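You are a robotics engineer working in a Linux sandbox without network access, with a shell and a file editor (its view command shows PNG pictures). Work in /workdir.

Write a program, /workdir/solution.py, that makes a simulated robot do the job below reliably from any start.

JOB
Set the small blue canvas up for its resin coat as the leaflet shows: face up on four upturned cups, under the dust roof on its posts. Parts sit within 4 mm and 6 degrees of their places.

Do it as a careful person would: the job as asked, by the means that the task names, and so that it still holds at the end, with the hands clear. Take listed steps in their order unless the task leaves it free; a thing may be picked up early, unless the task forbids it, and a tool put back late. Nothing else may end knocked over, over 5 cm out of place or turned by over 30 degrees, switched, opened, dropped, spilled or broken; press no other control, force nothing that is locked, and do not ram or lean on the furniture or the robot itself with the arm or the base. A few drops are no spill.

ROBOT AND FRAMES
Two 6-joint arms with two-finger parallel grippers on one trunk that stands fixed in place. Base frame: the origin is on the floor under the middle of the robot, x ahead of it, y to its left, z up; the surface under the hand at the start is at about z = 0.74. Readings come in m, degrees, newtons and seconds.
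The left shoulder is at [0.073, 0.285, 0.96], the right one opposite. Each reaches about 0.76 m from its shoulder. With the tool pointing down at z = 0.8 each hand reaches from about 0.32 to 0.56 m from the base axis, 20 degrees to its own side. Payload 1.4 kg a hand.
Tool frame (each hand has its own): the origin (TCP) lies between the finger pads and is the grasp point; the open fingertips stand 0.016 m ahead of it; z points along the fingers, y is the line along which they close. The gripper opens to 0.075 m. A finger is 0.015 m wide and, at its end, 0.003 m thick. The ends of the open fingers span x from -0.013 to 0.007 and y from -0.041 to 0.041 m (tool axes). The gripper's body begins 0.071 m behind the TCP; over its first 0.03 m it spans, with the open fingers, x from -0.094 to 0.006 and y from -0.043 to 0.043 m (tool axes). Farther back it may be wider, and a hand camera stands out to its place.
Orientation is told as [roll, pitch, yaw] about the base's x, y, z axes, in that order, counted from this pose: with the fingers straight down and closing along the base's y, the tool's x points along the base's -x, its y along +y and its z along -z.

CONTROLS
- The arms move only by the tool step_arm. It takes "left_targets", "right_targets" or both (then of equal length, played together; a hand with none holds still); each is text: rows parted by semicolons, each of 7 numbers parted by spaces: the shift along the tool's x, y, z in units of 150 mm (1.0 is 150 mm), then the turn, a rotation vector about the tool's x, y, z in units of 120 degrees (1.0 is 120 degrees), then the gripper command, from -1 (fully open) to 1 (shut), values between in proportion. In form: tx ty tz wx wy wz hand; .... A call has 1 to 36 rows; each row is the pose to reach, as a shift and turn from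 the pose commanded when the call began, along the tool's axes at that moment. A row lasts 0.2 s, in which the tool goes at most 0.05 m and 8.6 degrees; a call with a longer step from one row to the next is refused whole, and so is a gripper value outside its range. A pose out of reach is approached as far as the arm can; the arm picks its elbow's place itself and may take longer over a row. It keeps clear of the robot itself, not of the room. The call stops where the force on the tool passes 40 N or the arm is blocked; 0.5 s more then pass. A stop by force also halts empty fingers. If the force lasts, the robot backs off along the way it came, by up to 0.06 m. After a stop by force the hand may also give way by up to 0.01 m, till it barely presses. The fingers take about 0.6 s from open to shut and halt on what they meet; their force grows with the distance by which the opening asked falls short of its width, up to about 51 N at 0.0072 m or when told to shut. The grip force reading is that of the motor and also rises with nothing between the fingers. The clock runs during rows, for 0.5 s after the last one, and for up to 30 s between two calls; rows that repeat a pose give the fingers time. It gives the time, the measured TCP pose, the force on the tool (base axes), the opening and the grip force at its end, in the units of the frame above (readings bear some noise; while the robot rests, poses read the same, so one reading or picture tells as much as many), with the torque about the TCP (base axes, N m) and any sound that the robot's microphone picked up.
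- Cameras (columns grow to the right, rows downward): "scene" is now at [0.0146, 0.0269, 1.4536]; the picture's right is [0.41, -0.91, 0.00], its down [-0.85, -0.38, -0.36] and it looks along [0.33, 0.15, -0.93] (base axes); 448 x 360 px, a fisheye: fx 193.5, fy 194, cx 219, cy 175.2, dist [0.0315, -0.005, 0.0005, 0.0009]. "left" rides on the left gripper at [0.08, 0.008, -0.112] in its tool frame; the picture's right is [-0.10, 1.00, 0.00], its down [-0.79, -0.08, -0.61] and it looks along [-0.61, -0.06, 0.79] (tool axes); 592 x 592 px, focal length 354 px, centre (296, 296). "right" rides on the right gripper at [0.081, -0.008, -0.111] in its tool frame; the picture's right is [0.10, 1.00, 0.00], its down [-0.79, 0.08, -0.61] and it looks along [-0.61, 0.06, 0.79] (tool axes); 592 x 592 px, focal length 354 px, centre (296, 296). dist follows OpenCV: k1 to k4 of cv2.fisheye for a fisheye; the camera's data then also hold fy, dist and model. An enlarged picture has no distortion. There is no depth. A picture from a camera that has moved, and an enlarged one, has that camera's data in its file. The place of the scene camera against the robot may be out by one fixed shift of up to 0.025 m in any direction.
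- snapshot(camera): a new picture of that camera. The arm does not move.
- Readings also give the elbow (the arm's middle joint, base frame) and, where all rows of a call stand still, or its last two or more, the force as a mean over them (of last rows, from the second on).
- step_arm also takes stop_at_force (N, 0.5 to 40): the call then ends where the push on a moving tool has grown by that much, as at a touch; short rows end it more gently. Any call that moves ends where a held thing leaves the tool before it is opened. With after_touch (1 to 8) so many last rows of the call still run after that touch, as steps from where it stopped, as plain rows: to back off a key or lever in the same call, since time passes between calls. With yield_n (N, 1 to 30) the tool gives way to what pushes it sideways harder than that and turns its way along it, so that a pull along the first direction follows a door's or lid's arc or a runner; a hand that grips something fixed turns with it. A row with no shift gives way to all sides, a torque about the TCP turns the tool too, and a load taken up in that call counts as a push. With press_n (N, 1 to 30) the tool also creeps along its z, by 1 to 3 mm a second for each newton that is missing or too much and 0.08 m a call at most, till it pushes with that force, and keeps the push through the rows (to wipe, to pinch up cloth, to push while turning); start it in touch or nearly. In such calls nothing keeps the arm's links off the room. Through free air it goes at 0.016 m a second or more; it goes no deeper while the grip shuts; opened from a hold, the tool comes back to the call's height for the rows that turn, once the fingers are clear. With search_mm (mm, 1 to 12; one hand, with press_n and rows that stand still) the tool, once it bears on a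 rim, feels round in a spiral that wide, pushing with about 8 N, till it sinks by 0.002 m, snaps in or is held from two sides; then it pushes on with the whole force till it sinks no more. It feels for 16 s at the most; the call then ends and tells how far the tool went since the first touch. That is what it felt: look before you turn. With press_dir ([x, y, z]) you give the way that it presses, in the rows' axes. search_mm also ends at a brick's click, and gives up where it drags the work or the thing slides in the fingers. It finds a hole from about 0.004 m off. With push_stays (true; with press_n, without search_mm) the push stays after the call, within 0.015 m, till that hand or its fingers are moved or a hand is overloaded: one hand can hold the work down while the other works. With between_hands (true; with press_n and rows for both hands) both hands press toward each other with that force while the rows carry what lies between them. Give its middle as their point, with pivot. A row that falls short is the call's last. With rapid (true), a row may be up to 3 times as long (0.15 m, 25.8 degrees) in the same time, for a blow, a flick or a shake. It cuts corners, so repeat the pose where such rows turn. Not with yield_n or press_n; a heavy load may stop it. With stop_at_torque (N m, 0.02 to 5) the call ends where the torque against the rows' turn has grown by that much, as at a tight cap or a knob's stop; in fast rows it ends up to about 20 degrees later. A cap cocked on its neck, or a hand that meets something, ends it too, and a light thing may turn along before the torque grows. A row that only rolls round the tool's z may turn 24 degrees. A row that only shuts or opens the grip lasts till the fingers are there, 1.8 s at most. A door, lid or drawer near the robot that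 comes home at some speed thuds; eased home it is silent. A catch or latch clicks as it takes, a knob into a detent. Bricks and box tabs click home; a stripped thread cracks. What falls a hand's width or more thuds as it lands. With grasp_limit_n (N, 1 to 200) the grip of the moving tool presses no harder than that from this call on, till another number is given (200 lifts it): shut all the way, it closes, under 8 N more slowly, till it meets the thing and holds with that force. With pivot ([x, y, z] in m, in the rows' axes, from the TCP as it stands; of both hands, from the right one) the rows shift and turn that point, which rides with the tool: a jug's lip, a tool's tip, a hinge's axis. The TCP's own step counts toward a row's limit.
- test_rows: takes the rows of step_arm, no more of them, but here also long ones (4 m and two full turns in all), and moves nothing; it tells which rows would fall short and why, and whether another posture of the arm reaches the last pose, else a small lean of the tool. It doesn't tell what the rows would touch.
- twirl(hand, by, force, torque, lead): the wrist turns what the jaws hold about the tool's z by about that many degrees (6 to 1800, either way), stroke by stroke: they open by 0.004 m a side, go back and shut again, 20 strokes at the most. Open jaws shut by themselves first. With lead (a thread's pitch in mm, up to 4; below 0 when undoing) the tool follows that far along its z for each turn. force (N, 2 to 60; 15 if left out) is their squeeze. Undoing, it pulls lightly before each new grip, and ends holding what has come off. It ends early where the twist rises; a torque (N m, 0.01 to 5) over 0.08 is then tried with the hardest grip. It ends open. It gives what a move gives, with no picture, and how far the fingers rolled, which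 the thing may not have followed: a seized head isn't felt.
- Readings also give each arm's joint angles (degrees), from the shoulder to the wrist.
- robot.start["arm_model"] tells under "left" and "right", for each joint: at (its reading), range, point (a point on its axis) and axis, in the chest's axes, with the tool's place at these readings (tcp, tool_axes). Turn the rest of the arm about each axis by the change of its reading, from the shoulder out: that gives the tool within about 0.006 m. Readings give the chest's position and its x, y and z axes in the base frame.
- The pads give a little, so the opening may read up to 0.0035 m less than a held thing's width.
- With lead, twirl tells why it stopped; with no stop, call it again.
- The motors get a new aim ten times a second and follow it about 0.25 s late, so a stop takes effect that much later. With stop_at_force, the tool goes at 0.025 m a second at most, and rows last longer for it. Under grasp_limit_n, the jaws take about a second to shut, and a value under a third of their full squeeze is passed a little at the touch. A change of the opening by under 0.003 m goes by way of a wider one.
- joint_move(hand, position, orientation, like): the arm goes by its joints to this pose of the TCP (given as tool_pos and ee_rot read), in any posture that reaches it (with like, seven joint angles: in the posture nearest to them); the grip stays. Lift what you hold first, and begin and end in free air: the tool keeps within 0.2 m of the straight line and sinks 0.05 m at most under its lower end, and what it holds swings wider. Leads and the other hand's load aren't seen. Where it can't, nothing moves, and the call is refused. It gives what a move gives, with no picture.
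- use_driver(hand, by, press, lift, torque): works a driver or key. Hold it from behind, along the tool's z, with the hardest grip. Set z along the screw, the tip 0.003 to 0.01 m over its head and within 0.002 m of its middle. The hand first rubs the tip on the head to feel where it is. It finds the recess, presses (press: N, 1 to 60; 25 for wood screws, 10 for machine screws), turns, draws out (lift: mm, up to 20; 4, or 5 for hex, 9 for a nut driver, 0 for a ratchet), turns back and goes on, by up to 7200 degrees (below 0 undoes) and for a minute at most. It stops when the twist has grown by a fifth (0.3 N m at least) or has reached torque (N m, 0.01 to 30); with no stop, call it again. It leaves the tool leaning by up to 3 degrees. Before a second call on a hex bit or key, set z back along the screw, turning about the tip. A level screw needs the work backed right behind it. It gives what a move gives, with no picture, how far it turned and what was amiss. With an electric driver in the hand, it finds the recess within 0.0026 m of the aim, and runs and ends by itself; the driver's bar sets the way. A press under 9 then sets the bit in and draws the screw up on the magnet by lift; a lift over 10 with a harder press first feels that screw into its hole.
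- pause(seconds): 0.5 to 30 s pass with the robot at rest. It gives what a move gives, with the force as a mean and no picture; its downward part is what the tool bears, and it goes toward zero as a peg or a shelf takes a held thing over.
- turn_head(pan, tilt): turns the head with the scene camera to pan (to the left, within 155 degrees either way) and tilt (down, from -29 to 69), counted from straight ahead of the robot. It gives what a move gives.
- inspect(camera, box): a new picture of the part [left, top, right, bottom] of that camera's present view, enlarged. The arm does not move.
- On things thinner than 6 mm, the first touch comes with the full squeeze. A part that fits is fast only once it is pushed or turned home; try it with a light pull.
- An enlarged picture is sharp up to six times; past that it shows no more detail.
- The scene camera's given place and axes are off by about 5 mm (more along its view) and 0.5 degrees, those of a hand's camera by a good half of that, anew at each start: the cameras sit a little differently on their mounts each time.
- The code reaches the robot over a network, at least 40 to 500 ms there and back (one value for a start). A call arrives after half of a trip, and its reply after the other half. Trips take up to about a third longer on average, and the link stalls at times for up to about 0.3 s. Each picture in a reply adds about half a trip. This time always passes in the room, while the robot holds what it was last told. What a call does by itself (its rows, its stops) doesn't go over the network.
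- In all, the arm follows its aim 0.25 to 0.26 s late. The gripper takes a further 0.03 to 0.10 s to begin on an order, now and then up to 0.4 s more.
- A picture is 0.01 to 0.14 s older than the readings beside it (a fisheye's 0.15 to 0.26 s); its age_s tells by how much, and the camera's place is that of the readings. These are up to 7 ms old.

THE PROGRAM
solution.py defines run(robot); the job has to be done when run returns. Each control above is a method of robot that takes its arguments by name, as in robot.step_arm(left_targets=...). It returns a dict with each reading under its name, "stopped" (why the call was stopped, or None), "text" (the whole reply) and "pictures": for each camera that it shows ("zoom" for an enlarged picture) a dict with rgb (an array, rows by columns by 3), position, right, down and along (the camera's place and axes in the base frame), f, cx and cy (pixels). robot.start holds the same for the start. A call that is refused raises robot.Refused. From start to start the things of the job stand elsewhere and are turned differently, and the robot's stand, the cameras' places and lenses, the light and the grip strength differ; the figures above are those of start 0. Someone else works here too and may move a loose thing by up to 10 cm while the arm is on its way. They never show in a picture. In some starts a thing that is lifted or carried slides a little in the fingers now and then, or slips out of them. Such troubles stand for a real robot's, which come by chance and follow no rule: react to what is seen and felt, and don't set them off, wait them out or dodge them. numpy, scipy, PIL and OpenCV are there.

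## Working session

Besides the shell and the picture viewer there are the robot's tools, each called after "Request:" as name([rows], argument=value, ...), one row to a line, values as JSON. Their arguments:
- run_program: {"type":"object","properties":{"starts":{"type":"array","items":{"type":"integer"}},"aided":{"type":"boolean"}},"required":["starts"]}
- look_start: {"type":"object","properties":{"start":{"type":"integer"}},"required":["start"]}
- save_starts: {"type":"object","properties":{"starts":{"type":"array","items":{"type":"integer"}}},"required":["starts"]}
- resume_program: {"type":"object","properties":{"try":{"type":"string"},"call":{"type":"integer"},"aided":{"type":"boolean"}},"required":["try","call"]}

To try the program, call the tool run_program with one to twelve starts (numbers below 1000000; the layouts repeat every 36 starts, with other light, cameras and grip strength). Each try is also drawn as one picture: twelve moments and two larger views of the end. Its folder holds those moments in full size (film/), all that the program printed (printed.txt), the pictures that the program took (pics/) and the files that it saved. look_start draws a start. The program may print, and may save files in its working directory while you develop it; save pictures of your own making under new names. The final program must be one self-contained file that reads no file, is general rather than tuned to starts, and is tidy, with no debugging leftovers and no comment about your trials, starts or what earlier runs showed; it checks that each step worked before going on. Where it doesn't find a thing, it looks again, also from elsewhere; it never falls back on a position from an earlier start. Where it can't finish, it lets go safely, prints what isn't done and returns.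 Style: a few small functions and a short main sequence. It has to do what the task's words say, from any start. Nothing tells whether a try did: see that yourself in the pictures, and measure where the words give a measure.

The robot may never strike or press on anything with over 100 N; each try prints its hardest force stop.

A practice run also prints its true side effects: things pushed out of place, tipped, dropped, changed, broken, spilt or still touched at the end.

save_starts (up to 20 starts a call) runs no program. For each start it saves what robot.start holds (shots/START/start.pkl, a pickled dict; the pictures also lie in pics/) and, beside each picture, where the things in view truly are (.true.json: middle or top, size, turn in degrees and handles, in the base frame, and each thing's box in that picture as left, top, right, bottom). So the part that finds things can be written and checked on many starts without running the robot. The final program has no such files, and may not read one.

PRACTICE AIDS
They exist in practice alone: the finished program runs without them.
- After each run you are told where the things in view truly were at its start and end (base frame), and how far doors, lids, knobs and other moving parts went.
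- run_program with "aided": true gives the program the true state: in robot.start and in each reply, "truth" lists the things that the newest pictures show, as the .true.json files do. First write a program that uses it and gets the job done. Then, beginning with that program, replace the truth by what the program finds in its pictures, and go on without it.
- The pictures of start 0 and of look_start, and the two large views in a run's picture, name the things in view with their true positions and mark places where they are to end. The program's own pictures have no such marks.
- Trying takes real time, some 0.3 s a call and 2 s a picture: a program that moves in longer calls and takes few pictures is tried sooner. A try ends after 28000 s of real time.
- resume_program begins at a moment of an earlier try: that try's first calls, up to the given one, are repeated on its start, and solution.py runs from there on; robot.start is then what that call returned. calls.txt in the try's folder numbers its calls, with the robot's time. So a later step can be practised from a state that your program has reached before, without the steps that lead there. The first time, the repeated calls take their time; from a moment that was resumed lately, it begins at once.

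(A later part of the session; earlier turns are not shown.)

```bash
cd /workdir && cat src/20_vision.py src/30_shapes.py src/dev.py src/t_post.py; cat st.py show.py sum.py mkresume.py ed.py
```

```text
# ---------------------------------------------------------------- fitting outlines to pictures
# An edge point is a row of: place, tangent, outward direction, and the change of
# (brightness, warmth, greenness) on crossing it outward; no change given means any change.


class View:
    """A pinhole picture, its camera's pose and the pixels that the robot does not cover."""

    def __init__(self, picture, at):
        self.rgb, self.at, self.f = picture["rgb"], at, picture["f"]
        self.centre = np.array([picture["cx"], picture["cy"]]) - .5
        self.smooth = cv2.GaussianBlur(self.rgb.astype(np.float32), (0, 0), .9)
        r, g, b = cv2.split(np.log(self.smooth + 12))
        self.tone = cv2.merge([(r + g + b) / 3, r - b, g - r])
        self.free = np.zeros(r.shape, np.uint8)
        self.free[3:-3, 3:-3] = 1

    def pixels(self, points):
        local = apply(inv(self.at), points)
        return self.centre + self.f * local[..., :2] / np.maximum(local[..., 2:], .005)

    def cover(self, points):
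        hull = cv2.convexHull(self.pixels(points).astype(np.int32))
        cv2.fillConvexPoly(self.free, hull, 0)


def sample(image, pixels):
    return cv2.remap(image, np.float32(pixels), None, cv2.INTER_LINEAR, borderMode=cv2.BORDER_REPLICATE)


def crossings(view, edges, at, reach):
    """Along each visible point's normal: edge strength, the point's motion with the pose, and colour."""
    points, axes = apply(at, edges[:, :3]), at[:3, :3]
    seen = sample(view.free, view.pixels(points)[None])[0] > 0 if len(points) else []
    if np.sum(seen) < 8:
        return np.zeros((0, 2 * reach + 1)), np.zeros((0, 6)), np.zeros((0, 2 * reach + 5, 3))
    edges, points = edges[seen], points[seen]
    pixels = view.pixels(points)
    rates = np.stack([view.pixels(points + 1e-5 * axis) - pixels for axis in axes.T], 1) / 1e-5
    normal = np.einsum("na,nap->np", edges[:, 3:6], rates)[:, ::-1] * [1, -1]
    pull = np.einsum("nap,np->na", rates, normal)
    scale = (np.sign(np.sum(pull * edges[:, 6:9], 1)) / (norm(normal, axis=1) + 1e-9))[:, None]
    normal, pull = normal * scale, pull * scale
    across = pixels[:, None] + normal[:, None] * np.arange(-reach - 2, reach + 3)[:, None]
    tones = sample(view.tone, across)
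    change, expected = tones[:, 4:] - tones[:, :-4], edges[:, 9:]
    size = np.sum(expected ** 2, 1)[:, None]
    strength = np.where(size > 0, np.einsum("nkc,nc->nk", change, expected) / (size + 1e-9),
                        norm(change, axis=2) / .15)
    return strength, np.c_[pull, np.radians(np.cross(edges[:, :3], pull))], sample(view.smooth, across)


def search(view, edges, at, spread):
    """The move within spread (a 6 x n root of a covariance) that lays most points on edges."""
    rates = crossings(view, edges, at, 1)[1]
    mean, cov = np.zeros(spread.shape[1]), np.eye(spread.shape[1]) * 1.5
    if not len(rates):
        return mean
    rates = rates @ spread
    reach = int(np.clip(3.5 * np.median(norm(rates, axis=1)), 8, 160))
    strength = np.clip(crossings(view, edges, at, reach)[0], 0, 1)
    draws = np.random.default_rng(0).standard_normal((3000, len(mean)))
    for _ in range(9):
        moves = mean + draws @ np.linalg.cholesky(cov).T
        offsets = moves @ rates.T
        width = max(1., .3 * np.median(offsets.std(0)))
        soft = ndimage.gaussian_filter1d(ndimage.maximum_filter1d(strength, int(2 * width) | 1), width / 2)
        soft[:, [0, -1]] = 0
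        index = np.clip(np.rint(offsets).astype(int) + reach, 0, 2 * reach)
        score = soft[np.arange(len(rates)), index].mean(1) - .004 * np.sum(moves ** 2, 1)
        best = moves[np.argsort(-score)[:60]]
        mean, cov = best.mean(0), np.atleast_2d(np.cov(best.T)) + .1 * cov
    return best[0]


def nearest_edges(strength, colours, reach):
    """Per point: the offset of the likeliest edge in pixels, and its strength up to 1."""
    left, mid, right = strength[:, :-2], strength[:, 1:-1], strength[:, 2:]
    peak = np.where((mid >= left) & (mid >= right) & (mid > .25), np.minimum(mid, 1), 0)
    offset, rows = np.arange(1 - reach, reach), np.arange(len(peak))
    best = np.argmax(peak * np.exp(-(offset / reach) ** 2 * 2), 1)
    steps = [colours[rows, best + i + 3] - colours[rows, best + i + 1] for i in range(3)]
    left, mid, right = (np.sum(step * steps[1], 1) for step in steps)
    fine = np.clip((right - left) / np.maximum(2 * (2 * mid - left - right), 1e-6), -1.2, 1.2)
    return np.where(peak[rows, best] > 0, offset[best] + fine, reach), peak[rows, best]


class Fit:
    """A shape fitted to a view: its pose, that pose's spread, the share of its edges found."""

    def __init__(self, view, shape, guess, spread):
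        spread = np.diag(spread) if np.ndim(spread) == 1 else spread
        move = search(view, shape((inv(guess) @ view.at)[:3, 3]), guess, spread)
        for reach in (9, 6, 4, 3, 3):
            at = guess @ from_vector(spread @ move)
            strength, rates, colours = crossings(view, shape((inv(at) @ view.at)[:3, 3]), at, reach)
            offset, weight = nearest_edges(strength, colours, reach)
            rates = rates @ spread
            wanted = offset + rates @ move
            for _ in range(4):
                trust = weight / (1 + ((wanted - rates @ move) / (reach / 3)) ** 2) ** 2
                information = rates.T * trust @ rates + np.eye(len(move))
                move = np.linalg.solve(information, rates.T @ (trust * wanted))
        self.at = guess @ from_vector(spread @ move)
        self.spread = spread @ inv(np.linalg.cholesky(information)).T
        self.count = np.sum((weight > 0) & (abs(wanted - rates @ move) < 1.5))
        self.share = self.count / max(len(weight), 20)
        self.hidden = len(weight) < 20

    def merit(self):
        return self.share - 5 / (self.count + 1)


def edge_maps(view, change, warmth, blur):
    """For 16 directions: where an edge of that kind, with that warmth inside it, is near."""
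    maps = []
    for angle in np.arange(16) * np.pi / 8:
        outer, inner = (cv2.warpAffine(view.tone, np.array([[1, 0, -d * np.cos(angle)], [0, 1, -d * np.sin(angle)]]),
                                       view.free.shape[::-1], borderMode=cv2.BORDER_REPLICATE) for d in (1.5, -1.5))
        step = outer - inner
        strength = step @ change / (change @ change) if any(change) else norm(step, axis=2) / .15
        maps.append(strength * (warmth[0] < inner[..., 1]) * (inner[..., 1] < warmth[1]) * view.free)
    maps = np.float32(np.clip(maps, 0, 1) * (maps > .9 * np.max(maps, 0)))
    return np.array([cv2.blur(cv2.dilate(m, np.ones((blur, blur))), (3, 3)) for m in maps])


def candidates(view, shape, warmth, places, turns, count):
    """The likeliest poses of a shape among a grid of places and a list of turns."""
    maps, best, best_turn = {}, np.zeros(places.shape[:2]), np.zeros(places.shape[:2], int)
    for (k, turned), strip in itertools.product(enumerate(turns), np.array_split(range(len(places)), 4)):
        edges = shape(apply(inv(turned), view.at[:3, 3] - places[strip].mean((0, 1))))
        edges = edges[np.linspace(0, len(edges) - 1, 56).astype(int)]
        points = places[strip][:, :, None] + apply(turned, edges[:, :3])
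        pixels = view.pixels(points)
        along, out = (view.pixels(points + .001 * edges[:, i:i + 3] @ turned[:3, :3].T) - pixels for i in (3, 6))
        flip = np.sign(along[..., 1] * out[..., 0] - along[..., 0] * out[..., 1])
        sector = np.rint(np.arctan2(-along[..., 0] * flip, along[..., 1] * flip) * 8 / np.pi).astype(int) % 16
        u, v = np.moveaxis(np.clip(pixels + .5, 0, np.array(view.free.shape[::-1]) - 1).astype(int), -1, 0)
        score = 0
        for i, change in enumerate(edges[:, 9:]):
            if tuple(change) not in maps:
                maps[tuple(change)] = edge_maps(view, change, warmth, 7)
            score = score + maps[tuple(change)][sector[..., i], v[..., i], u[..., i]]
        best_turn[strip] = np.where(score > best[strip], k, best_turn[strip])
        best[strip] = np.maximum(score, best[strip])
    poses = []
    for _ in range(count):
        i, j = np.unravel_index(best.argmax(), best.shape)
        poses.append(pose(places[i, j]) @ turns[best_turn[i, j]])
        best[norm(places - places[i, j], axis=2) < .03] = 0
    return poses


# ---------------------------------------------------------------- the parts' shapes
# A part's frame lies in the middle of its foot, z upward.

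WARMER, COLDER, BRIGHTER, DARKER, REDDER, ANY = np.array(
    [[0, .25, 0], [0, -.2, 0], [.2, 0, 0], [-.1, 0, 0], [0, 0, -.3], [0, 0, 0]])


def ring(radius, z, change, half=(0, 0), centre=(0, 0), gap=.004):
    """Edge points of a level circle or, with half sides, of a rounded rectangle."""
    count = int(np.clip(1.6 * radius / gap, 0 if any(half) else 6, 12))
    rows = []
    for k, (sx, sy) in enumerate([(1, 1), (-1, 1), (-1, -1), (1, -1)]):
        corner, following = np.multiply(half, (sx, sy)), np.multiply(half, (-sy, sx))
        steps = int(norm(following - corner) / gap + .1)
        rows += [[*corner, k + (i + .5) / count] for i in range(count)]
        rows += [[*(corner + (following - corner) * (i + .5) / steps), k + 1] for i in range(steps)]
    x, y, quarter = np.array(rows).T
    c, s, o = np.cos(quarter * np.pi / 2), np.sin(quarter * np.pi / 2), np.zeros(len(x))
    return np.c_[centre[0] + x + radius * c, centre[1] + y + radius * s, o + z,
                 -s, c, o, c, s, o, np.tile(change, (len(x), 1))]


def outline(eye, profile, change, sides=0, ends=(True, True), **where):
    """Silhouette, seen from eye, of the convex solid through rings that are given as (radius, z)."""
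    widest = max(profile)[0]
    base = ring(widest, 0, change, **where)
    rings = [base[:, :3] + base[:, 6:9] * (radius - widest) + [0, 0, z] for radius, z in profile]
    facing = [np.sum(np.cross(base[:, 3:6], upper - lower) * (eye - lower), 1) > 0
              for lower, upper in zip(rings, rings[1:])]
    facing = [eye[2] < profile[0][1]] + facing + [eye[2] > profile[-1][1]]
    parts = [np.c_[points, base[:, 3:]][below != above] for points, below, above in zip(rings, facing, facing[1:])]
    parts = parts[not ends[0]:len(parts) - (not ends[1])]
    if sides:
        low, high = max(zip(profile, profile[1:]), key=lambda pair: pair[1][1] - pair[0][1])
        middle = np.r_[where.get("centre", (0, 0)), low[1]]
        slope, away = (high[0] - low[0]) / (high[1] - low[1]), eye - middle
        cosine = (low[0] + slope * away[2]) / (norm(away[:2]) + 1e-9)
        for sign in (1, -1) if abs(cosine) < 1 else ():
            angle = np.arctan2(away[1], away[0]) + sign * np.arccos(cosine)
            out = np.array([np.cos(angle), np.sin(angle), 0])
            up = out * slope + [0, 0, 1]
            parts.append([np.r_[middle + out * low[0] + up * (high[1] - low[1]) * (i + .5) / sides,
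                                up, out, change] for i in range(sides)])
    return np.vstack(parts)


CORNERS = np.array([(1, 1), (-1, 1), (-1, -1), (1, -1)])
PADS, SOCKETS = CORNERS * .05, CORNERS * (.105, .085)
SLOTS = [(0, y) for y in (-.066, -.022, .022, .066)]
TABLE, FLOOR, SOCKET_TOP, BLOCK_TOP = .74, .004, .026, .035
CUP_HEIGHT, CANVAS_HALF, CANVAS_THICK, POST_LENGTH, SKIRT = .045, .075, .018, .12, .02
LEAFLET_FACE = shift(y=-.094) @ turn("x", 62)
FINGER = np.array([[7.3, 1.9, 13.2], [7.1, 6.6, -12.6], [6.9, 23, -51.2],
                   [-5.1, .3, 16.5], [-18.4, .3, 1.8], [-28.2, .3, -14]]) / 1000


def tray_edges(eye):
    return np.vstack([outline(eye, [(.0117, FLOOR), (.0117, .014)], WARMER, half=(.113, .093))]
                     + [ring(.00635, SOCKET_TOP, BRIGHTER, centre=c) for c in SOCKETS]
                     + [ring(.01155, SOCKET_TOP, DARKER, centre=c) for c in SOCKETS]
                     + [ring(.0202, .008, DARKER, centre=c) for c in PADS])


def cup_edges(eye):
    return outline(eye, [(.0255, 0), (.0189, CUP_HEIGHT)], WARMER, sides=6, gap=.003)


def canvas_edges(eye):
    return np.vstack([outline(eye, [(.002, .0005), (.002, .0175)], change, half=(.073, .073), gap=gap)
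                      for change, gap in [(WARMER, .004), (ANY, .006)]])


def post_edges(eye):
    profile = [(.004, 0), (.006, .0025), (.006, .1175), (.004, POST_LENGTH)]
    edges = outline(eye, profile, COLDER, sides=24, gap=.0012)
    edges[edges[:, 2] > .117, 9:] = 2 * BRIGHTER  # the top end lies in the hand's shadow
    return np.vstack([edges, outline(eye, profile, ANY, sides=24, gap=.0012)])


def holder_edges(eye):
    return ring(.001, .026, ANY, half=(.021, .085))


def full_holder_edges(eye):
    return np.vstack([holder_edges(eye)] + [
        outline(eye, [(.006, .026), (.006, .122)], ANY, sides=16, ends=(False, True), centre=c) for c in SLOTS])


def roof_edges(eye):
    knob = [outline(eye, [(.0142, .04), (.0142, .051)], REDDER, sides=3, ends=(False, True), gap=.001),
            outline(eye, [(.0135, .022), (.0135, .03)], REDDER, ends=(True, False), gap=.001)]
    return np.vstack(knob + [outline(eye, [(.0063, 0), (.0063, .0215)], change, half=(.113, .093), gap=gap)
                             for change, gap in [(WARMER, .012), (ANY, .005)]])


def leaflet_edges(_):
    edges = ring(.001, 0, DARKER * 1.5, half=(.209, .147), centre=(0, .148), gap=.008)
    axes = LEAFLET_FACE[:3, :3].T
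    return np.c_[apply(LEAFLET_FACE, edges[:, :3]), edges[:, 3:6] @ axes, edges[:, 6:9] @ axes, edges[:, 9:]]


def finger_edges(width):
    rows = []
    for side in (1, -1):
        p = (FINGER + [0, width / 2, 0]) * [1, side, 1]
        rows += [np.r_[p[0] - [0, side * .001, 0], 0, 1, 0, 1, 0, 1, .3, 0, 0]] * 3
        rows += [np.r_[p[i] + (p[i + 1] - p[i]) * t, p[i + 1] - p[i], 0, side * out, 0, .3, 0, 0]
                 for i, out in [(0, 1), (1, 1), (3, -1), (4, -1)] for t in np.linspace(.08, .92, 12)]
    return np.array(rows)


def solid(half_x, half_y, low, high, rounding=0, at=np.eye(4)):
    """An upright box with rounded corners: its middle's pose, half sizes and corner radius."""
    return at @ shift(z=(low + high) / 2), np.array([half_x, half_y, (high - low) / 2]), rounding


def rod(radius, low, high, centre=(0, 0)):
    return solid(radius, radius, low, high, radius, shift(*centre))


def distance(points, solids):
    """Each point's distance from the nearest solid, negative inside."""
    flat, least = np.reshape(points, (-1, 3)), 1.
    for at, half, rounding in solids:
        x, y, z = (abs(apply(inv(at), flat)) - half + [rounding, rounding, 0]).T
        side = np.hypot(np.maximum(x, 0), np.maximum(y, 0)) + np.minimum(np.maximum(x, y), 0) - rounding
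        least = np.minimum(least, np.hypot(np.maximum(side, 0), np.maximum(z, 0))
                           + np.minimum(np.maximum(side, z), 0))
    return np.broadcast_to(least, len(flat)).reshape(np.shape(points)[:-1])


# name: edges, solids, turn that leaves it looking the same, range of its colour's warmth
KINDS = {
    "tray": (tray_edges, [solid(.125, .105, 0, .014, .012)] + [rod(.012, 0, SOCKET_TOP, c) for c in SOCKETS],
             180, (-.3, .6)),
    "cup": (cup_edges, [rod(.0255, 0, .015), rod(.0235, .015, .03), rod(.021, .03, CUP_HEIGHT)], 0, (-2, -.1)),
    "canvas": (canvas_edges, [solid(CANVAS_HALF, CANVAS_HALF, 0, CANVAS_THICK)], 90, (-3, .5)),
    "block": (None, [solid(.05, .05, 0, BLOCK_TOP)], 90, None),
    "holder": (holder_edges, [solid(.022, .086, 0, .026)], 180, (.35, 1.2)),
    "post": (post_edges, [rod(.006, 0, POST_LENGTH)], 0, (.5, 1.3)),
    "roof": (roof_edges, [solid(.119, .099, 0, .022), rod(.014, .022, .052)], 180, (-.3, .65)),
    "leaflet": (leaflet_edges, [solid(.21, .149, -.06, 0, at=LEAFLET_FACE @ shift(y=.149)),
                                solid(.2, .085, 0, .03)], 360, (-.3, .6)),
}


class Part:
    """A thing on the table, with its pose as last seen."""

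    def __init__(self, name, at=None):
        self.name, self.at = name, at
        self.home = self.place = None  # where it was found; where it belongs, in the tray's frame
        self.touched = self.lost = False
        self.tries = 0
        self.edges, self.body, self.period, self.warmth = KINDS[name]

    def solids(self, at=None):
        return [((self.at if at is None else at) @ own, half, rounding) for own, half, rounding in self.body]

    def corners(self, at=None):
        signs = np.array(list(itertools.product((1, -1), repeat=3)))
        return np.vstack([apply(own, signs * half) for own, half, _ in self.solids(at)])

    def shell(self):
        """Points spread over its body, in its own frame."""
        points = []
        for own, half, rounding in self.body:
            grid = np.array(list(itertools.product(*[np.linspace(-h, h, int(h / .012) + 2) for h in half])))
            if rounding == half[0]:
                grid[:, :2] /= np.maximum(norm(grid[:, :2], axis=1, keepdims=True) / rounding, 1)
            points.append(apply(own, grid[(grid[:, 2] < half[2]) | (half[2] > .02)]))
        return np.vstack(points)

    def unhidden(self, at, others):
        """Its shape at that pose, less the edge points that other parts hide."""
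        solids = [s for other in others if other is not self for s in other.solids()]

        def shape(eye):
            edges = self.edges(eye)
            rays = eye - edges[:, :3]
            steps = np.arange(.004, .2, .004)[:, None, None] * rays / norm(rays, axis=1)[:, None]
            return edges[distance(apply(at, edges[:, :3] + steps), solids).min(0) > .001]
        return shape



# ======== development logging (not part of the final program)
import pickle, sys, os, time, traceback
np.set_printoptions(precision=1, suppress=True, linewidth=200)
MM = np.array([1000, 1000, 1000, 1, 1, 1])
_log = open('log.txt', 'w'); _S = dict(n=0, call=0, truth=[], bench=None)
def log(*a):
    b = _S['bench']
    print(f"[{_S['call']} {b.now['time_s'] if b else 0:.0f}s]", *a, file=_log, flush=True)
def brief(at): return f"{(at[:3,3]*1000).round(1)} yaw {yaw(at):.1f} lean {lean(at):.1f}"
def _err(part, at, t):
    b = _S['bench']; tr = [x for x in _S['truth'] if x['name'] == 'drip tray']
    if tr: _S['tray'] = tr[0]
    if not b.all('tray') or 'tray' not in _S or not t['size']: return ''
    return 1000 * (apply(at, [0, 0, t['size'][2] / 2]) - apply(b.the('tray').at, [0, 0, .013]) - t['centre'] + _S['tray']['centre'])
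_fit0 = Fit.__init__
def _fit(self, view, shape, guess, spread):
    _fit0(self, view, shape, guess, spread); views = [view]
    fr = sys._getframe(1); names = []; part = None
    while fr and len(names) < 4:
        names += [fr.f_code.co_name] * (fr.f_code.co_name not in ('fit', '<genexpr>', 'fit_held', '<listcomp>')); part = part or fr.f_locals.get('part'); fr = fr.f_back
    if 'seek' in names: return
    if names[0] == 'update' and (self.hidden or (self.share > .5 and apart(self.at, guess) < .002)): return
    _S['n'] += 1; nm = getattr(part, 'name', '')
    t = [x for x in _S['truth'] if nm and x['name'].split()[-1] == nm]
    t = min(t, key=lambda x: norm(np.array(x['centre'][:2]) - self.at[:2, 3])) if t else None
    log(f"  fit{_S['n']} {names[1]}/{names[0]} {nm} sh {self.share:.2f} n {self.count} {brief(self.at)} d {((self.at-guess)[:3,3]*1000).round(1)}",
        f"T {[round(c*1000) for c in t['centre']]} {t['yaw']} {t['tilt']} E {_err(part, self.at, t)}" if t else '')
    ims = []
    for v in views:
        e = shape((inv(self.at) @ v.at)[:3, 3])
        if not len(e): continue
        px = v.pixels(apply(self.at, e[:, :3])); ok = sample(v.free, px[None])[0] > 0
        img = np.ascontiguousarray(v.rgb, np.uint8).copy()
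        cv2.drawContours(img, cv2.findContours(v.free, cv2.RETR_LIST, cv2.CHAIN_APPROX_SIMPLE)[0], -1, (255, 255, 0), 1)
        for p in px[ok]: cv2.circle(img, (int(p[0] * 16), int(p[1] * 16)), 12, (255, 0, 0), -1, cv2.LINE_AA, 4)
        ims.append(np.pad(img, ((0, max(0, 592 - img.shape[0])), (0, 0), (0, 0)))[:592])
    if ims: cv2.imwrite(f"fit{_S['n']:03d}.jpg", np.hstack(ims)[..., ::-1], [cv2.IMWRITE_JPEG_QUALITY, 90])
    b = _S['bench']
    with open('fits.pkl', 'ab') as f:
        pickle.dump(dict(n=_S['n'], name=nm, by=names, guess=guess, spread=spread, at=self.at, share=self.share, truth=_S['truth'],
                     parts=[(p.name, p.at, p is part) for p in b.parts] if b else [],
                     views=[(cv2.imencode('.png', np.dstack([np.uint8(v.rgb), v.free]))[1], v.at, v.f, v.centre) for v in views]), f)
Fit.__init__ = _fit
_call0 = Bench.call
def _call(self, control, **k):
    _S['bench'] = self; _S['call'] += 1
    r = _call0(self, control, **k)
    if r.get('truth') and r.get('pictures'): _S['truth'] = r['truth']
    if hasattr(self, 'arms') and self.parts:
        with open('states.pkl', 'ab') as f:
            pickle.dump((_S['call'], dict(head=self.head, fisheye={**self.fisheye, 'rgb': None},
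                parts=[{k: v for k, v in vars(p).items() if k not in ('edges', 'body', 'period', 'warmth')} for p in self.parts],
                arms={s: {**{k: v for k, v in vars(a).items() if k not in ('bench', 'lens')}, 'held': self.parts.index(a.held) if a.held else None} for s, a in self.arms.items()})), f)
    if r.get('stopped'): log('STOPPED', control, r['stopped'])
    snd = [l for l in r['text'].splitlines() if 'sound' in l.lower() or 'heard' in l.lower()]
    if snd: log('SOUND', snd)
    return r
Bench.call = _call
def _trouble(self, *a):
    Exception.__init__(self, *a); log('TROUBLE', *a)
Trouble.__init__ = _trouble
_learn0 = Arm.learn
def _learn(self, s):
    _learn0(self, s); log('  learn', self.side, 'err', self.error * ([1] * 6 + [1000] * 3))
Arm.learn = _learn
_play0 = Arm.play
def _play(self, path, *a, **k):
    try: _play0(self, path, *a, **k)
    finally:
        n = self.bench.now; t = self.tool(); c = self.frames(self.aim)[-1]
        log(f" {sys._getframe(2).f_code.co_name}/{sys._getframe(1).f_code.co_name} {self.side[0]} n{len(path)}", t[:3, 3] * 1000, 'lag', (t - c)[:3, 3] * 1000, 'q', self.joints().round(0).astype(int),
            f"w {self.width()*1000:.1f} g {n[self.side+'_finger_force']} F", n[self.side + '_force'])
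Arm.play = _play
_move0 = move
def move(bench, part, *a):
    log('==', part.name, brief(part.at), '->', brief(bench.goal(part)))
    return _move0(bench, part, *a)
_survey0 = Bench.survey
def _survey(self):
    pickle.dump(_S['truth'], open('truth0.pkl', 'wb')); _survey0(self)
Bench.survey = _survey
def restore(robot):
    import base64
    st = pickle.loads(base64.b64decode(STATE)); b = Bench.__new__(Bench); b.robot = robot; b.now = robot.pause(seconds=.5); _S['call'] = CALL0 + 1
    b.head, b.fisheye, b.parts, b.arms = st['head'], {**st['fisheye'], 'rgb': np.zeros((360, 448, 3))}, [], {}
    LENS = {s: robot.snapshot(camera=s)['pictures'][s] for s in ('left', 'right', 'scene')}; robot.start['pictures'] = LENS; _S['call'] += 3
    for d in st['parts']:
        b.parts.append(Part(d['name'])); vars(b.parts[-1]).update(d)
    for s, d in st['arms'].items():
        a = b.arms[s] = Arm.__new__(Arm); vars(a).update(d); a.bench = b; a.lens = LENS[s]; a.held = None if d['held'] is None else b.parts[d['held']]
    _S['bench'] = b
    return b, [(p, pick, put) for name, _, _, pick, put in STEPS for p in sorted(b.all(name), key=lambda p: -apart(b.goal(p), links('right', np.zeros(6))[0]))]
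def run(robot):
    bench = Bench(robot)
    look_around(bench)
    moves = [m for m in plan(bench) if m[0].name in ("post", "roof")]
    ob = Arm.obstacles
    Arm.obstacles = lambda self, *but: ob(self, *but) + [solid(.075, .075, 0, .067, at=bench.the("tray").at)] * self.calibrated
    work(bench, moves)
    for arm in bench.arms.values():
        attempt(arm.park)
    print([part.name for part, _, _ in undone(bench, moves)])
TRIES = 3
from lay import *
def state(run,call):
    with open(f'/workdir/runs/{run}/states.pkl','rb') as f:
        while True:
            n,st=pickle.load(f)
            if n==call+1: break
    b=Bench.__new__(Bench); b.head=st['head']; b.parts=[]; b.arms={}
    for d in st['parts']: b.parts.append(Part(d['name'])); vars(b.parts[-1]).update(d)
    for s,d in st['arms'].items():
        a=b.arms[s]=FakeArm(b,s); vars(a).update(d); a.held=None if d['held'] is None else b.parts[d['held']]
    return b
def closest(arm,q,opening,n=4):
    c,r=arm_balls(arm.frames(q),opening); out=[]
    for p in arm.bench.parts+[None]:
        d=distance(c,p.solids() if p else ROOM)-r; i=d.argmin(); out.append((round(d[i]*1000),p.name if p else 'room',(apply(inv(arm.frames(q)[-1]),c[i])*1000).round().tolist()))
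    return sorted(out)[:n]
log=lambda *a:None
"""show.py RUN n n n ... [z=ZOOM]: fits drawn -> pics/m.png"""
from lib import *
run=sys.argv[1]; F=loadfits(run); ims=[]
for n in sys.argv[2:]:
    d=F[int(n)]; v=mkviews(d)[0]; p=Part(d['name'] or 'tray')
    S=2; img=cv2.resize(v.rgb,None,fx=S,fy=S,interpolation=cv2.INTER_CUBIC)
    e=p.edges((inv(d['at'])@v.at)[:3,3]); px=v.pixels(apply(d['at'],e[:,:3])); ok=sample(v.free,px[None])[0]>0
    for q in (px[ok]+.5)*S-.5: cv2.circle(img,(int(q[0]*16),int(q[1]*16)),16,(0,255,0),-1,cv2.LINE_AA,4)
    c=((px[ok].min(0)+px[ok].max(0))/2*S).astype(int) if ok.any() else np.array(img.shape[1::-1])//2
    h=int(max(np.ptp(px[ok],axis=0).max()*S*.6,150)) if ok.any() else 500
    img=np.pad(img,((h,h),(h,h),(0,0)))[c[1]:c[1]+2*h,c[0]:c[0]+2*h]
    ims.append(cv2.resize(img,(600,600),interpolation=cv2.INTER_AREA))
while len(ims)>2 and len(ims)%2: ims.append(ims[0]*0)
cv2.imwrite('pics/m.png',(np.vstack([np.hstack(ims[i:i+2]) for i in range(0,len(ims),2)]))[...,::-1])
"""sum.py PREFIX: one line per move"""
import sys,glob,re
for run in sorted(glob.glob(f'/workdir/runs/{sys.argv[1]}*')):
    print('##',run.split('/')[-1]); cur=None; L=[]
    for l in open(run+'/log.txt'):
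        m=re.match(r'\[(\d+) \d+s\]\s+(.*)',l)
        if not m: continue
        c,t=m[1],' '.join(m[2].split()).replace('[ ','[')
        if t.startswith('=='): L.append([f"{c} {t.split()[1]}"]); n=0
        elif not L: 
            if 'TROUBLE' in t: print(c,t)
        elif t.startswith('easiest'): L[-1].append(t.split()[1][0]+t.split()[2])
        elif t.startswith('miss'):
            n+=1
            if L[-1][-1].startswith('m#'): L[-1].pop()
            L[-1].append(f"m#{n}")
        elif t.startswith('foot'): L[-1].append('f'+re.sub(r'(-?\d+\.\d*)',lambda m:str(round(float(m[1]))),t[5:]))
        elif t.startswith(('way','lay ','left')): L[-1].append(t)
        elif t.startswith(('TROUBLE','STOPPED','SOUND')): L[-1].append(f'@{c} '+t[:110])
    print(' | '.join(' '.join(x) for x in L))
"""mkresume.py RUN CALL [snippet]: solution.py that resumes after CALL with the state just before call CALL+1."""
import sys,pickle,base64,subprocess
run,call=sys.argv[1],int(sys.argv[2])
with open(f'runs/{run}/states.pkl','rb') as f:
    while True:
        try: n,st=pickle.load(f)
        except EOFError: break
        if n==call+1: break
body=open(sys.argv[3]).read() if len(sys.argv)>3 else 'def run(robot):\n    work(*restore(robot))\n'
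open('/tmp/res.py','w').write(f"STATE={base64.b64encode(pickle.dumps(st))!r}\nCALL0={call}\n"+body)
subprocess.run(['./build.sh','src/dev.py','/tmp/res.py'])
def sub(f,a,b):
    f='/workdir/src/'+f; s=open(f).read(); assert s.count(a)>=1,(f,a); open(f,'w').write(s.replace(a,b))
def between(f,a,b,new):
    f='/workdir/src/'+f; s=open(f).read(); i=s.index(a); j=s.index(b,i) if b else len(s); open(f,'w').write(s[:i]+new+s[j:])
V,S,K,A,B,H,J='20_vision.py 30_shapes.py 40_kin.py 50_arm.py 60_bench.py 70_handle.py 80_job.py'.split()
```

```bash
cd /workdir && python3 sum.py 036; cat ev.sh lib.py src/dbg.py | head -90
```

```text
## 036_start16
23 post r2.5 m#1 f[6 -1 1 ] @50 TROUBLE a post does not enter its socket | 52 post m#2 f[8 -1 1] @65 TROUBLE a post does not enter its socket | 74 post m#1 f[-1 0 -9] f[0 0 -20] | 97 post r3.1 m#1 f[6 -2 1] @114 TROUBLE a post does not enter its socket | 116 post m#1 f[6 -2 1 ] @126 TROUBLE a post does not enter its socket | 141 post m#1 f[-1 0 -7] f[1 0 -22] | 164 post r118.8 @164 TROUBLE no arm gets at the post | 172 post r34.9 @174 TROUBLE the post is not where it was | 186 post r131.2 @186 TROUBLE no arm gets at the post
## 036_start37
23 post r3.3 m#5 f[8 -1 1] @62 TROUBLE a post does not enter its socket | 64 post m#3 f[7 -1 1] @80 TROUBLE a post does not enter its socket | 91 post m#2 f[-1 -1 -4] f[0 0 -21] | 119 post r3.0 m#1 f[5 -5 0] @136 TROUBLE a post does not enter its socket | 138 post m#2 f[6 -2 1] @151 TROUBLE a post does not enter its socket | 168 post m#1 f[0 0 -6] f[1 0 -22] | 191 post r2.9 m#1 f[5 2 0 ] @208 TROUBLE a post does not enter its socket | 210 post m#1 f[0 0 -7] f[1 0 -22] | 235 post r136.7 @235 TROUBLE no arm gets at the post | 247 post r136.9 @247 TROUBLE no arm gets at the post | 259 post r136.8 @259 TROUBLE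 no arm gets at the post
## 036_start4
23 post l6.2 m#2 f[0 -1 -8] f[1 -1 -21] | 76 post r2.5 m#2 f[5 5 0] @96 TROUBLE a post does not enter its socket | 98 post m#3 f[0 0 -6] f[0 1 -22 ] | 127 post r2.0 m#3 f[0 0 -7 ] f[0 0 -21] | 163 post r1.6 m#1 f[0 0 -8 ] f[0 0 -21] | 193 roof l1.2 m#3
## 036_start48
23 post r3.6 m#2 f[4 1 1] @53 TROUBLE a post does not enter its socket | 55 post m#3 f[6 4 1] @71 TROUBLE a post does not enter its socket | 80 post m#1 f[-1 0 -7] f[0 0 -21] | 103 post r1.8 m#1 f[0 0 -13] f[0 0 -20 ] | 133 post r1.8 m#2 f[0 0 -7] f[0 0 -21] | 166 post r1.8 m#4 f[0 0 -8] f[0 0 -22] | 213 roof
## 036_start57
23 post r4.2 m#6 f[6 5 0] @65 TROUBLE a post does not enter its socket | 67 post m#1 f[4 3 0 ] @77 TROUBLE a post does not enter its socket | 86 post m#1 f[-1 -1 -6] f[-1 0 -21]
## 036_start9
23 post r7.7 @43 TROUBLE the tray is not where it was | 45 post @48 TROUBLE the tray is not where it was | 57 post @60 TROUBLE the tray is not where it was
#!/bin/bash
# ev.sh run [from] : events only
sed -n "/${2:-.}/,\$p" /workdir/runs/$1/log.txt | grep -v learn | grep "==\|TROUBLE\|STOPPED\|SOUND\| miss \| foot \| rim \| left \| push \| way \| lay \|easiest" | sed 's/  */ /g; s/\[ /[/g; s/ yaw [-0-9.]* lean [0-9.]*//g' | awk '{ if ($3=="==") printf "\n%s", $0; else { c=$1; $1="";$2=""; if ($0 ~ /TROUBLE|STOPPED|SOUND/) printf " @%s", c; printf "%s;", substr($0,2,110)} }'; echo
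import glob,pickle,sys,json,time
for f in sorted(glob.glob('/workdir/src/[1-9]*.py'))+['/workdir/src/dbg.py']: exec(compile(open(f).read(),f,'exec'))
from mont import mont
np.set_printoptions(precision=2,suppress=True,linewidth=200)
MM=np.array([1000,1000,1000,1,1,1])
def campose(c): 
    u,_,vt=np.linalg.svd(np.array([c['right'],c['down'],c['along']]).T)
    return pose(c['position'],u@vt)
def draw(view,shape,at,img=None,col=(255,0,0)):
    img=view.rgb.copy() if img is None else img
    e=shape((inv(at)@view.at)[:3,3]); px=view.pixels(apply(at,e[:,:3]))
    ok=sample(view.free,px[None])[0]>0
    for p in px[ok]: cv2.circle(img,(int(p[0]*16),int(p[1]*16)),14,col,-1,cv2.LINE_AA,4)
    return img
def fitdims(data,mk,D,keys,spread=(.012,.012,.012,3,3,3),reaches=(14,12,10,8,6,5,4,4,3,3,3)):
    data=[list(d) for d in data]; D=dict(D); S=np.diag(spread); n=len(keys)
    for reach in reaches:
        A=[];b=[];W=[]
        for j,(v,at) in enumerate(data):
            eye=(inv(at)@v.at)[:3,3]; e=mk(D)(eye)
            seen=sample(v.free,v.pixels(apply(at,e[:,:3]))[None])[0]>0
            st,rates,col=crossings(v,e,at,reach); off,w=nearest_edges(st,col,reach)
            J=np.zeros((len(off),n+6*len(data))); J[:,n+6*j:n+6*j+6]=rates@S
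            for i,k in enumerate(keys):
                for eps in (1e-9,-1e-9):
                    e2=mk({**D,k:D[k]+eps})(eye)
                    if len(e2)==len(e): break
                J[:,i]=np.sum((e2-e)[seen,:3]/eps*rates[:,:3],1)*.002
            A.append(J);b.append(off);W.append(w)
        A=np.vstack(A);b=np.concatenate(b);W=np.concatenate(W);x=np.zeros(A.shape[1])
        for _ in range(5):
            t=W/(1+((b-A@x)/(reach/3))**2)**2
            H=A.T*t@A+np.eye(len(x)); x=np.linalg.solve(H,A.T@(t*b))
        for i,k in enumerate(keys): D[k]+=x[i]*.002
        for j,d in enumerate(data): d[1]=d[1]@from_vector(S@x[n+6*j:n+6*j+6])
    sd=np.sqrt(np.diag(inv(H)))
    print({k:(round(float(D[k])*1000,2),round(float(sd[i])*2,2)) for i,k in enumerate(keys)},np.mean(abs(b-A@x)<1.5))
    return D,data
def loadfits(run):
    out={}
    with open(f'/workdir/runs/{run}/fits.pkl','rb') as f:
        while True:
            try: d=pickle.load(f)
            except EOFError: break
            out[d['n']]=d
    return out
def mkviews(d):
    vs=[]
    for png,at,f,c in d['views']:
        im=cv2.imdecode(png,cv2.IMREAD_UNCHANGED)
        v=View(dict(rgb=np.ascontiguousarray(im[...,:3]),f=f,cx=c[0]+.5,cy=c[1]+.5),at); v.free=np.ascontiguousarray(im[...,3]); vs.append(v)
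    return vs
```

```bash
cd /workdir && awk -F'[][ ]' '$2>=36 && $2<=92' runs/036_start16/log.txt | cut -c1-210 | grep -v "update\|relocate"
```

```text
[36 86s]  pinch/glide r n15 [ 440.3 -661.3  847.9] lag [-0.8  2.  -2.5] q [-46  40  84  24   1   5] w 36.1 g 0.0 F [-0.3, 0.3, -1.7]
[37 86s]   fit21 pinch/register post sh 0.82 n 94 [ 457.8 -680.3  747.3] yaw -0.1 lean 0.7 d [ 0.7 -2.6  3.3] T [476, -678, 804] -86.0 0 E [-45.6   0.    3.3]
[38 90s]  pinch/glide r n18 [ 452.1 -671.7  822.3] lag [-0.1  1.6 -2.1] q [-46  45  81  22   1   5] w 36.1 g 0.0 F [-2.2, 1.6, -1.1]
[39 92s]  take/grip r n8 [ 451.8 -672.1  822.5] lag [-0.4  1.2 -2. ] q [-46  45  81  22   1   5] w 10.5 g 59.3 F [-2.4, 2.6, -0.1]
[40 97s]  step/glide r n18 [ 452.  -671.6  866. ] lag [-0.3  1.6 -3.4] q [-46  42  76  31   1   5] w 10.5 g 59.2 F [-2.1, 0.4, -0.4]
[41 102s]  hover/travel r n20 [ 600.3 -190.   882. ] lag [ 1.3 -0.5  5.7] q [13 40 76 32 -1 -1] w 10.5 g 58.6 F [-3.1, -0.4, 0.2]
[42 105s]  step/glide r n11 [ 597.6 -190.1  872.6] lag [-1.4 -0.6 -3.7] q [13 40 76 32 -2 -1] w 10.5 g 58.6 F [2.1, 0.1, -0.4]
[43 105s]   fit22 feel/register tray sh 0.88 n 103 [ 522.  -290.7  739.9] yaw 88.3 lean 0.3 d [ 3.   1.1 -0.1] T [492, -290, 753] -92.0 0 E [ 3.   1.  -0.1]
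[43 105s]   fit23 feel/find_held post sh 0.84 n 74 [ 599.4 -190.2  796. ] yaw 52.5 lean 1.9 d [-2.5  0.4  2.2] T [575, -188, 855] -34.0 1 E [-0.9  0.6  1. ]
[44 105s]   fit24 feel/register tray sh 0.91 n 67 [ 518.8 -291.7  740.2] yaw 88.4 lean 0.1 d [-0.2  0.1  0.2] T [492, -290, 753] -92.0 0 E [-0.2  0.   0.2]
[44 105s]   fit25 hover/feel post sh 0.85 n 63 [ 600.3 -189.9  795.1] yaw 52.5 lean 1.5 d [ 0.8  0.3 -0.6] T [575, -188, 855] -34.0 1 E [-0.5  0.8  0.1]
[44 105s]   fit26 hover/feel post sh 0.82 n 72 [ 599.7 -190.1  795.7] yaw 52.5 lean 2.2 d [-0.6 -0.1  0.6] T [575, -188, 855] -34.0 1 E [-0.2  0.8  0.6]
[45 112s]  align/glide r n22 [ 598.8 -190.3  848.5] lag [-1.7 -0.1 -4.1] q [13 41 81 24 -1 -1] w 10.5 g 58.5 F [-1.5, -0.4, 0.0]
[46 112s]   fit27 feel/register tray sh 0.88 n 88 [ 518.8 -291.4  739.8] yaw 88.6 lean 0.1 d [-0.1  0.3 -0.2] T [492, -290, 753] -92.0 0 E [-0.1  0.4 -0.2]
[46 112s]   fit28 feel/find_held post sh 0.93 n 82 [ 606.5 -189.3  772.9] yaw 52.2 lean 0.4 d [-2.6  0.6  2.2] T [580, -188, 832] -34.0 1 E [-0.8  0.1  0.9]
[47 112s]   fit29 feel/register tray sh 0.85 n 45 [ 518.8 -291.7  740.2] yaw 88.3 lean 0.1 d [-0.2  0.   0.2] T [492, -290, 753] -92.0 0 E [-0.2  0.   0.2]
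[47 112s]   fit30 align/feel post sh 0.84 n 62 [ 607.3 -189.   771.9] yaw 52.3 lean 0.9 d [ 0.7  0.2 -0.8] T [580, -188, 832] -34.0 1 E [-0.5  0.3 -0.1]
[47 112s]   fit31 align/feel post sh 0.93 n 82 [ 606.5 -189.2  772.6] yaw 52.3 lean 0.2 d [-0.8 -0.2  0.7] T [580, -188, 832] -34.0 1 E [-0.4  0.3  0.6]
[47 112s]    miss [-0.3 -0.1 -0.4] [-0.1  0.2  0.1]
[48 113s]  step/glide r n1 [ 599.6 -190.9  848.6] lag [-1.8 -0.1 -4. ] q [13 41 81 24 -1 -1] w 10.5 g 58.5 F [-2.1, -0.3, -0.7]
[49 119s]  step/glide r n23 [ 604.5 -191.4  842.4] lag [ 3.1 -0.6  4.4] q [13 42 82 21 -1 -1] w 10.5 g 59.2 F [0.8, 0.5, 0.8]
[50 119s]   fit32 lowered/register tray sh 0.89 n 89 [ 519.2 -291.3  739.5] yaw 88.5 lean 0.1 d [ 0.3  0.4 -0.5] T [492, -290, 753] -92.0 0 E [ 0.3  0.4 -0.5]
[50 119s]    foot [ 6.5 -1.   1. ]
[50 119s] TROUBLE a post does not enter its socket
[52 124s]  withdraw/glide r n12 [ 600.9 -190.3  870. ] lag [-0.6  1.  -3.3] q [13 40 78 29 -1 -1] w 10.5 g 59.3 F [4.5, 0.9, 0.0]
[52 124s] == post [ 607.7 -188.6  794.1] yaw 52.5 lean 0.2 -> [ 606.8 -189.2  744. ] yaw 52.4 lean 0.0
[53 127s]  hover/travel r n4 [ 601.  -190.3  868.9] lag [ 0.9  1.  -5. ] q [13 40 78 29  1  4] w 10.5 g 58.7 F [0.7, 0.4, -1.3]
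[54 129s]  step/glide r n11 [ 599.1 -191.7  871.7] lag [-1.  -0.4 -2.2] q [12 39 78 29  2  4] w 10.5 g 58.7 F [-1.8, 0.1, -1.0]
[55 129s]   fit33 feel/register tray sh 0.91 n 100 [ 521.7 -290.4  739.6] yaw 88.3 lean 0.3 d [ 2.8  1.3 -0.4] T [492, -290, 753] -92.0 0 E [ 2.8  1.2 -0.4]
[55 129s]   fit34 feel/find_held post sh 0.90 n 79 [ 603.4 -190.3  795.7] yaw 58.4 lean 0.3 d [-1.8  0.8  2.2] T [577, -189, 855] -28.0 0 E [-0.8  0.4  0.7]
[56 129s]   fit35 feel/register tray sh 0.89 n 66 [ 518.9 -291.7  740.1] yaw 88.4 lean 0.0 d [-0.   0.1  0.1] T [492, -290, 753] -92.0 0 E [-0.   0.1  0.1]
[56 129s]   fit36 hover/feel post sh 0.86 n 64 [ 603.1 -190.5  795.1] yaw 58.4 lean 0.9 d [-0.2 -0.2 -0.4] T [577, -189, 855] -28.0 0 E [-1.7  0.2  0.1]
[56 129s]   fit37 hover/feel post sh 0.84 n 74 [ 602.8 -190.6  795.4] yaw 58.4 lean 0.4 d [-0.3 -0.1  0.3] T [577, -189, 855] -28.0 0 E [-1.5  0.3  0.4]
[57 136s]  align/glide r n22 [ 600.1 -191.5  849.7] lag [-1.8 -0.8 -1.6] q [12 42 79 27  2  5] w 10.5 g 59.5 F [-2.9, -0.4, -1.8]
[58 136s]   fit38 feel/register tray sh 0.86 n 85 [ 519.3 -291.3  739.7] yaw 88.6 lean 0.1 d [ 0.3  0.4 -0.3] T [492, -290, 753] -92.0 0 E [ 0.3  0.4 -0.3]
[58 136s]   fit39 feel/find_held post sh 0.91 n 80 [ 606.  -190.3  773.8] yaw 58.3 lean 0.8 d [-2.6  0.4  2.3] T [581, -189, 833] -28.0 0 E [-1.1  0.7  0.7]
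[59 136s]   fit40 feel/register tray sh 0.85 n 45 [ 518.6 -291.8  740.3] yaw 88.4 lean 0.0 d [-0.3 -0.1  0.3] T [492, -290, 753] -92.0 0 E [-0.3 -0.1  0.3]
[59 136s]   fit41 align/feel post sh 0.86 n 64 [ 606.3 -190.3  773.2] yaw 58.3 lean 0.7 d [ 0.  -0.  -0.2] T [581, -189, 833] -28.0 0 E [-0.9  0.8  0.2]
[59 136s]   fit42 align/feel post sh 0.91 n 80 [ 606.2 -190.3  773.4] yaw 58.3 lean 0.9 d [-0.1 -0.   0.1] T [581, -189, 833] -28.0 0 E [-0.8  0.8  0.4]
[59 136s]    miss [-0.6 -1.2  0.4] [-0.5 -0.8  0.1]
[60 141s]  align/glide r n17 [ 600.4 -191.   848.7] lag [-1.9 -0.5 -2. ] q [12 42 80 26  2  4] w 10.5 g 59.0 F [-1.4, -0.5, 0.0]
[61 141s]   fit43 feel/register tray sh 0.87 n 85 [ 519.4 -291.8  739.6] yaw 88.4 lean 0.0 d [ 0.5 -0.1 -0.4] T [492, -290, 753] -92.0 0 E [ 0.5 -0.1 -0.4]
[61 141s]   fit44 feel/find_held post sh 0.91 n 80 [ 606.  -189.   773.1] yaw 58.3 lean 0.3 d [-2.7  0.4  2.3] T [580, -188, 832] -28.0 1 E [-0.6  0.8  1.1]
[62 141s]   fit45 feel/register tray sh 0.85 n 46 [ 518.7 -291.8  740.3] yaw 88.4 lean 0.0 d [-0.2 -0.1  0.3] T [492, -290, 753] -92.0 0 E [-0.2 -0.1  0.3]
[62 141s]   fit46 align/feel post sh 0.86 n 64 [ 606.7 -188.7  772.3] yaw 58.3 lean 0.1 d [ 0.4  0.2 -0.4] T [580, -188, 832] -28.0 1 E [-0.4  1.   0.3]
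[62 141s]   fit47 align/feel post sh 0.91 n 80 [ 606.3 -188.9  772.7] yaw 58.3 lean 0.4 d [-0.4 -0.1  0.4] T [580, -188, 832] -28.0 1 E [-0.3  1.   0.7]
[62 141s]    miss [-0.6  0.3 -0.3] [-0.2 -0.3  0.1]
[63 143s]  step/glide r n1 [ 600.3 -190.7  848.8] lag [-2.2 -0.3 -1.9] q [12 42 80 26  2  4] w 10.5 g 59.1 F [-0.8, -0.1, 0.5]
[64 148s]  step/glide r n23 [ 606.1 -190.6  842.2] lag [ 3.6 -0.2  6.3] q [12 42 81 22  2  4] w 10.5 g 59.2 F [2.8, -0.1, 1.2]
[65 148s]   fit48 lowered/register tray sh 0.91 n 88 [ 519.  -290.8  739.3] yaw 88.6 lean 0.1 d [ 0.1  1.  -0.7] T [492, -290, 753] -92.0 0 E [ 0.1  0.9 -0.7]
[65 148s]    foot [ 7.5 -0.6  1.3]
[65 148s] TROUBLE a post does not enter its socket
[67 154s]  withdraw/glide r n12 [ 602.1 -189.5  868.2] lag [-0.5  2.1 -3.4] q [12 41 76 30  2  5] w 10.5 g 59.1 F [4.4, 0.0, -0.1]
[68 160s]  park/travel r n23 [ 161.6 -544.7 1003.9] lag [ 0.7 -4.9 -0.5] q [-75  -1  99  74   0   1] w 10.5 g 59.0 F [0.4, 0.3, 0.2]
[74 160s] == post [ 155.6 -520.   932. ] yaw -33.2 lean 24.6 -> [ 606.9 -189.2  744. ] yaw 58.4 lean 0.0
[75 170s]  hover/travel r n22 [ 597.7 -195.6  879.1] lag [-2.6 -4.4  5.2] q [12 39 78 30  1  4] w 10.5 g 59.2 F [-2.9, -0.7, 1.5]
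[76 172s]  step/glide r n11 [ 599.1 -191.3  873.2] lag [-1.3 -0.1 -0.7] q [12 39 78 30  2  5] w 10.5 g 58.8 F [-3.2, -0.7, -0.9]
[77 172s]   fit51 feel/register tray sh 0.93 n 101 [ 521.9 -289.9  739.5] yaw 88.4 lean 0.3 d [ 3.   1.8 -0.5] T [492, -289, 753] -92.0 0 E [ 2.9  1.7 -0.5]
[77 172s]   fit52 feel/find_held post sh 0.91 n 80 [ 603.2 -190.6  797.1] yaw 58.5 lean 0.2 d [-1.8  0.8  2.2] T [577, -189, 856] -28.0 0 E [-0.9  1.3  1.1]
[78 172s]   fit53 feel/register tray sh 0.89 n 66 [ 518.9 -291.7  740.1] yaw 88.4 lean 0.0 d [-0.1  0.1  0.1] T [492, -289, 753] -92.0 0 E [-0.1  0.1  0.1]
[78 172s]   fit54 hover/feel post sh 0.92 n 68 [ 603.  -190.7  796.5] yaw 58.5 lean 0.4 d [-0.2 -0.1 -0.5] T [577, -189, 856] -28.0 0 E [-1.3  1.2  0.5]
[78 172s]   fit55 hover/feel post sh 0.84 n 74 [ 602.7 -190.8  796.8] yaw 58.5 lean 0.3 d [-0.3 -0.1  0.3] T [577, -189, 856] -28.0 0 E [-1.2  1.2  0.8]
[79 179s]  align/glide r n23 [ 600.8 -191.2  847.8] lag [-0.9 -0.2 -2. ] q [12 42 79 26  2  4] w 10.5 g 59.0 F [-0.5, -0.5, -0.8]
[80 179s]   fit56 feel/register tray sh 0.87 n 84 [ 519.3 -291.5  739.8] yaw 88.5 lean 0.1 d [ 0.3  0.2 -0.2] T [492, -289, 753] -92.0 0 E [ 0.3  0.2 -0.2]
[80 179s]   fit57 feel/find_held post sh 0.90 n 79 [ 606.8 -189.8  771.9] yaw 58.0 lean 0.5 d [-2.7  0.4  2.3] T [581, -188, 831] -28.0 0 E [-0.7  1.2  0.9]
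[81 179s]   fit58 feel/register tray sh 0.82 n 42 [ 518.8 -291.8  740.2] yaw 88.4 lean 0.0 d [-0.1 -0.1  0.2] T [492, -289, 753] -92.0 0 E [-0.1 -0.1  0.2]
[81 179s]   fit59 align/feel post sh 0.82 n 61 [ 607.6 -189.5  771. ] yaw 58.0 lean 0.5 d [ 0.7  0.3 -0.8] T [581, -188, 831] -28.0 0 E [-0.9  1.1 -0. ]
[81 179s]   fit60 align/feel post sh 0.90 n 79 [ 606.9 -189.8  771.7] yaw 58.0 lean 0.4 d [-0.7 -0.3  0.8] T [581, -188, 831] -28.0 0 E [-0.7  1.2  0.7]
[81 179s]    miss [ 0.  -0.6 -1.3] [-0.2 -0.3  0.4]
[82 181s]  step/glide r n1 [ 601.2 -191.9  847.8] lag [ 0.8 -0.6 -1.8] q [12 42 80 26  2  4] w 10.5 g 59.0 F [5.9, 1.2, 0.7]
[83 186s]  step/glide r n22 [ 599.2 -190.9  833.2] lag [-1.2  0.5 -2.5] q [12 43 81 23  2  4] w 10.5 g 58.7 F [-0.6, 0.7, -1.6]
[84 186s]   fit61 lowered/register tray sh 0.89 n 85 [ 518.5 -291.7  739.9] yaw 88.6 lean 0.1 d [-0.4  0.  -0.1] T [492, -289, 753] -92.0 0 E [-0.5  0.  -0.1]
[84 186s]    foot [-1.  -0.3 -8.7]
[85 190s]  step/glide r n15 [ 600.8 -191.6  821. ] lag [-0.5  0.1 -1.4] q [12 44 82 21  2  4] w 10.5 g 59.4 F [-5.6, -1.3, -1.4]
[86 190s]   fit62 lowered/register tray sh 0.91 n 92 [ 518.8 -292.1  739.5] yaw 88.2 lean 0.2 d [-0.1 -0.3 -0.5] T [492, -289, 753] -92.0 0 E [-0.2 -0.3 -0.5]
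[86 190s]    foot [ -0.4  -0.1 -20.5]
[87 192s]  release/grip r n4 [ 601.  -191.1  821.8] lag [-0.3  0.1 -1.1] q [12 44 82 21  2  4] w 35.8 g 0.1 F [-2.6, -0.8, -1.2]
[88 196s]  withdraw/glide r n12 [ 576.  -197.1  863. ] lag [-1.1  1.4 -3.1] q [12 35 87 25  2  5] w 35.8 g 0.0 F [2.8, 1.2, 0.1]
[89 201s]  park/travel r n19 [ 160.4 -540.2  998.5] lag [-0.6 -0.5 -5.9] q [-75  -1 101  73   0   0] w 35.8 g 0.1 F [0.6, 2.7, -3.9]
```

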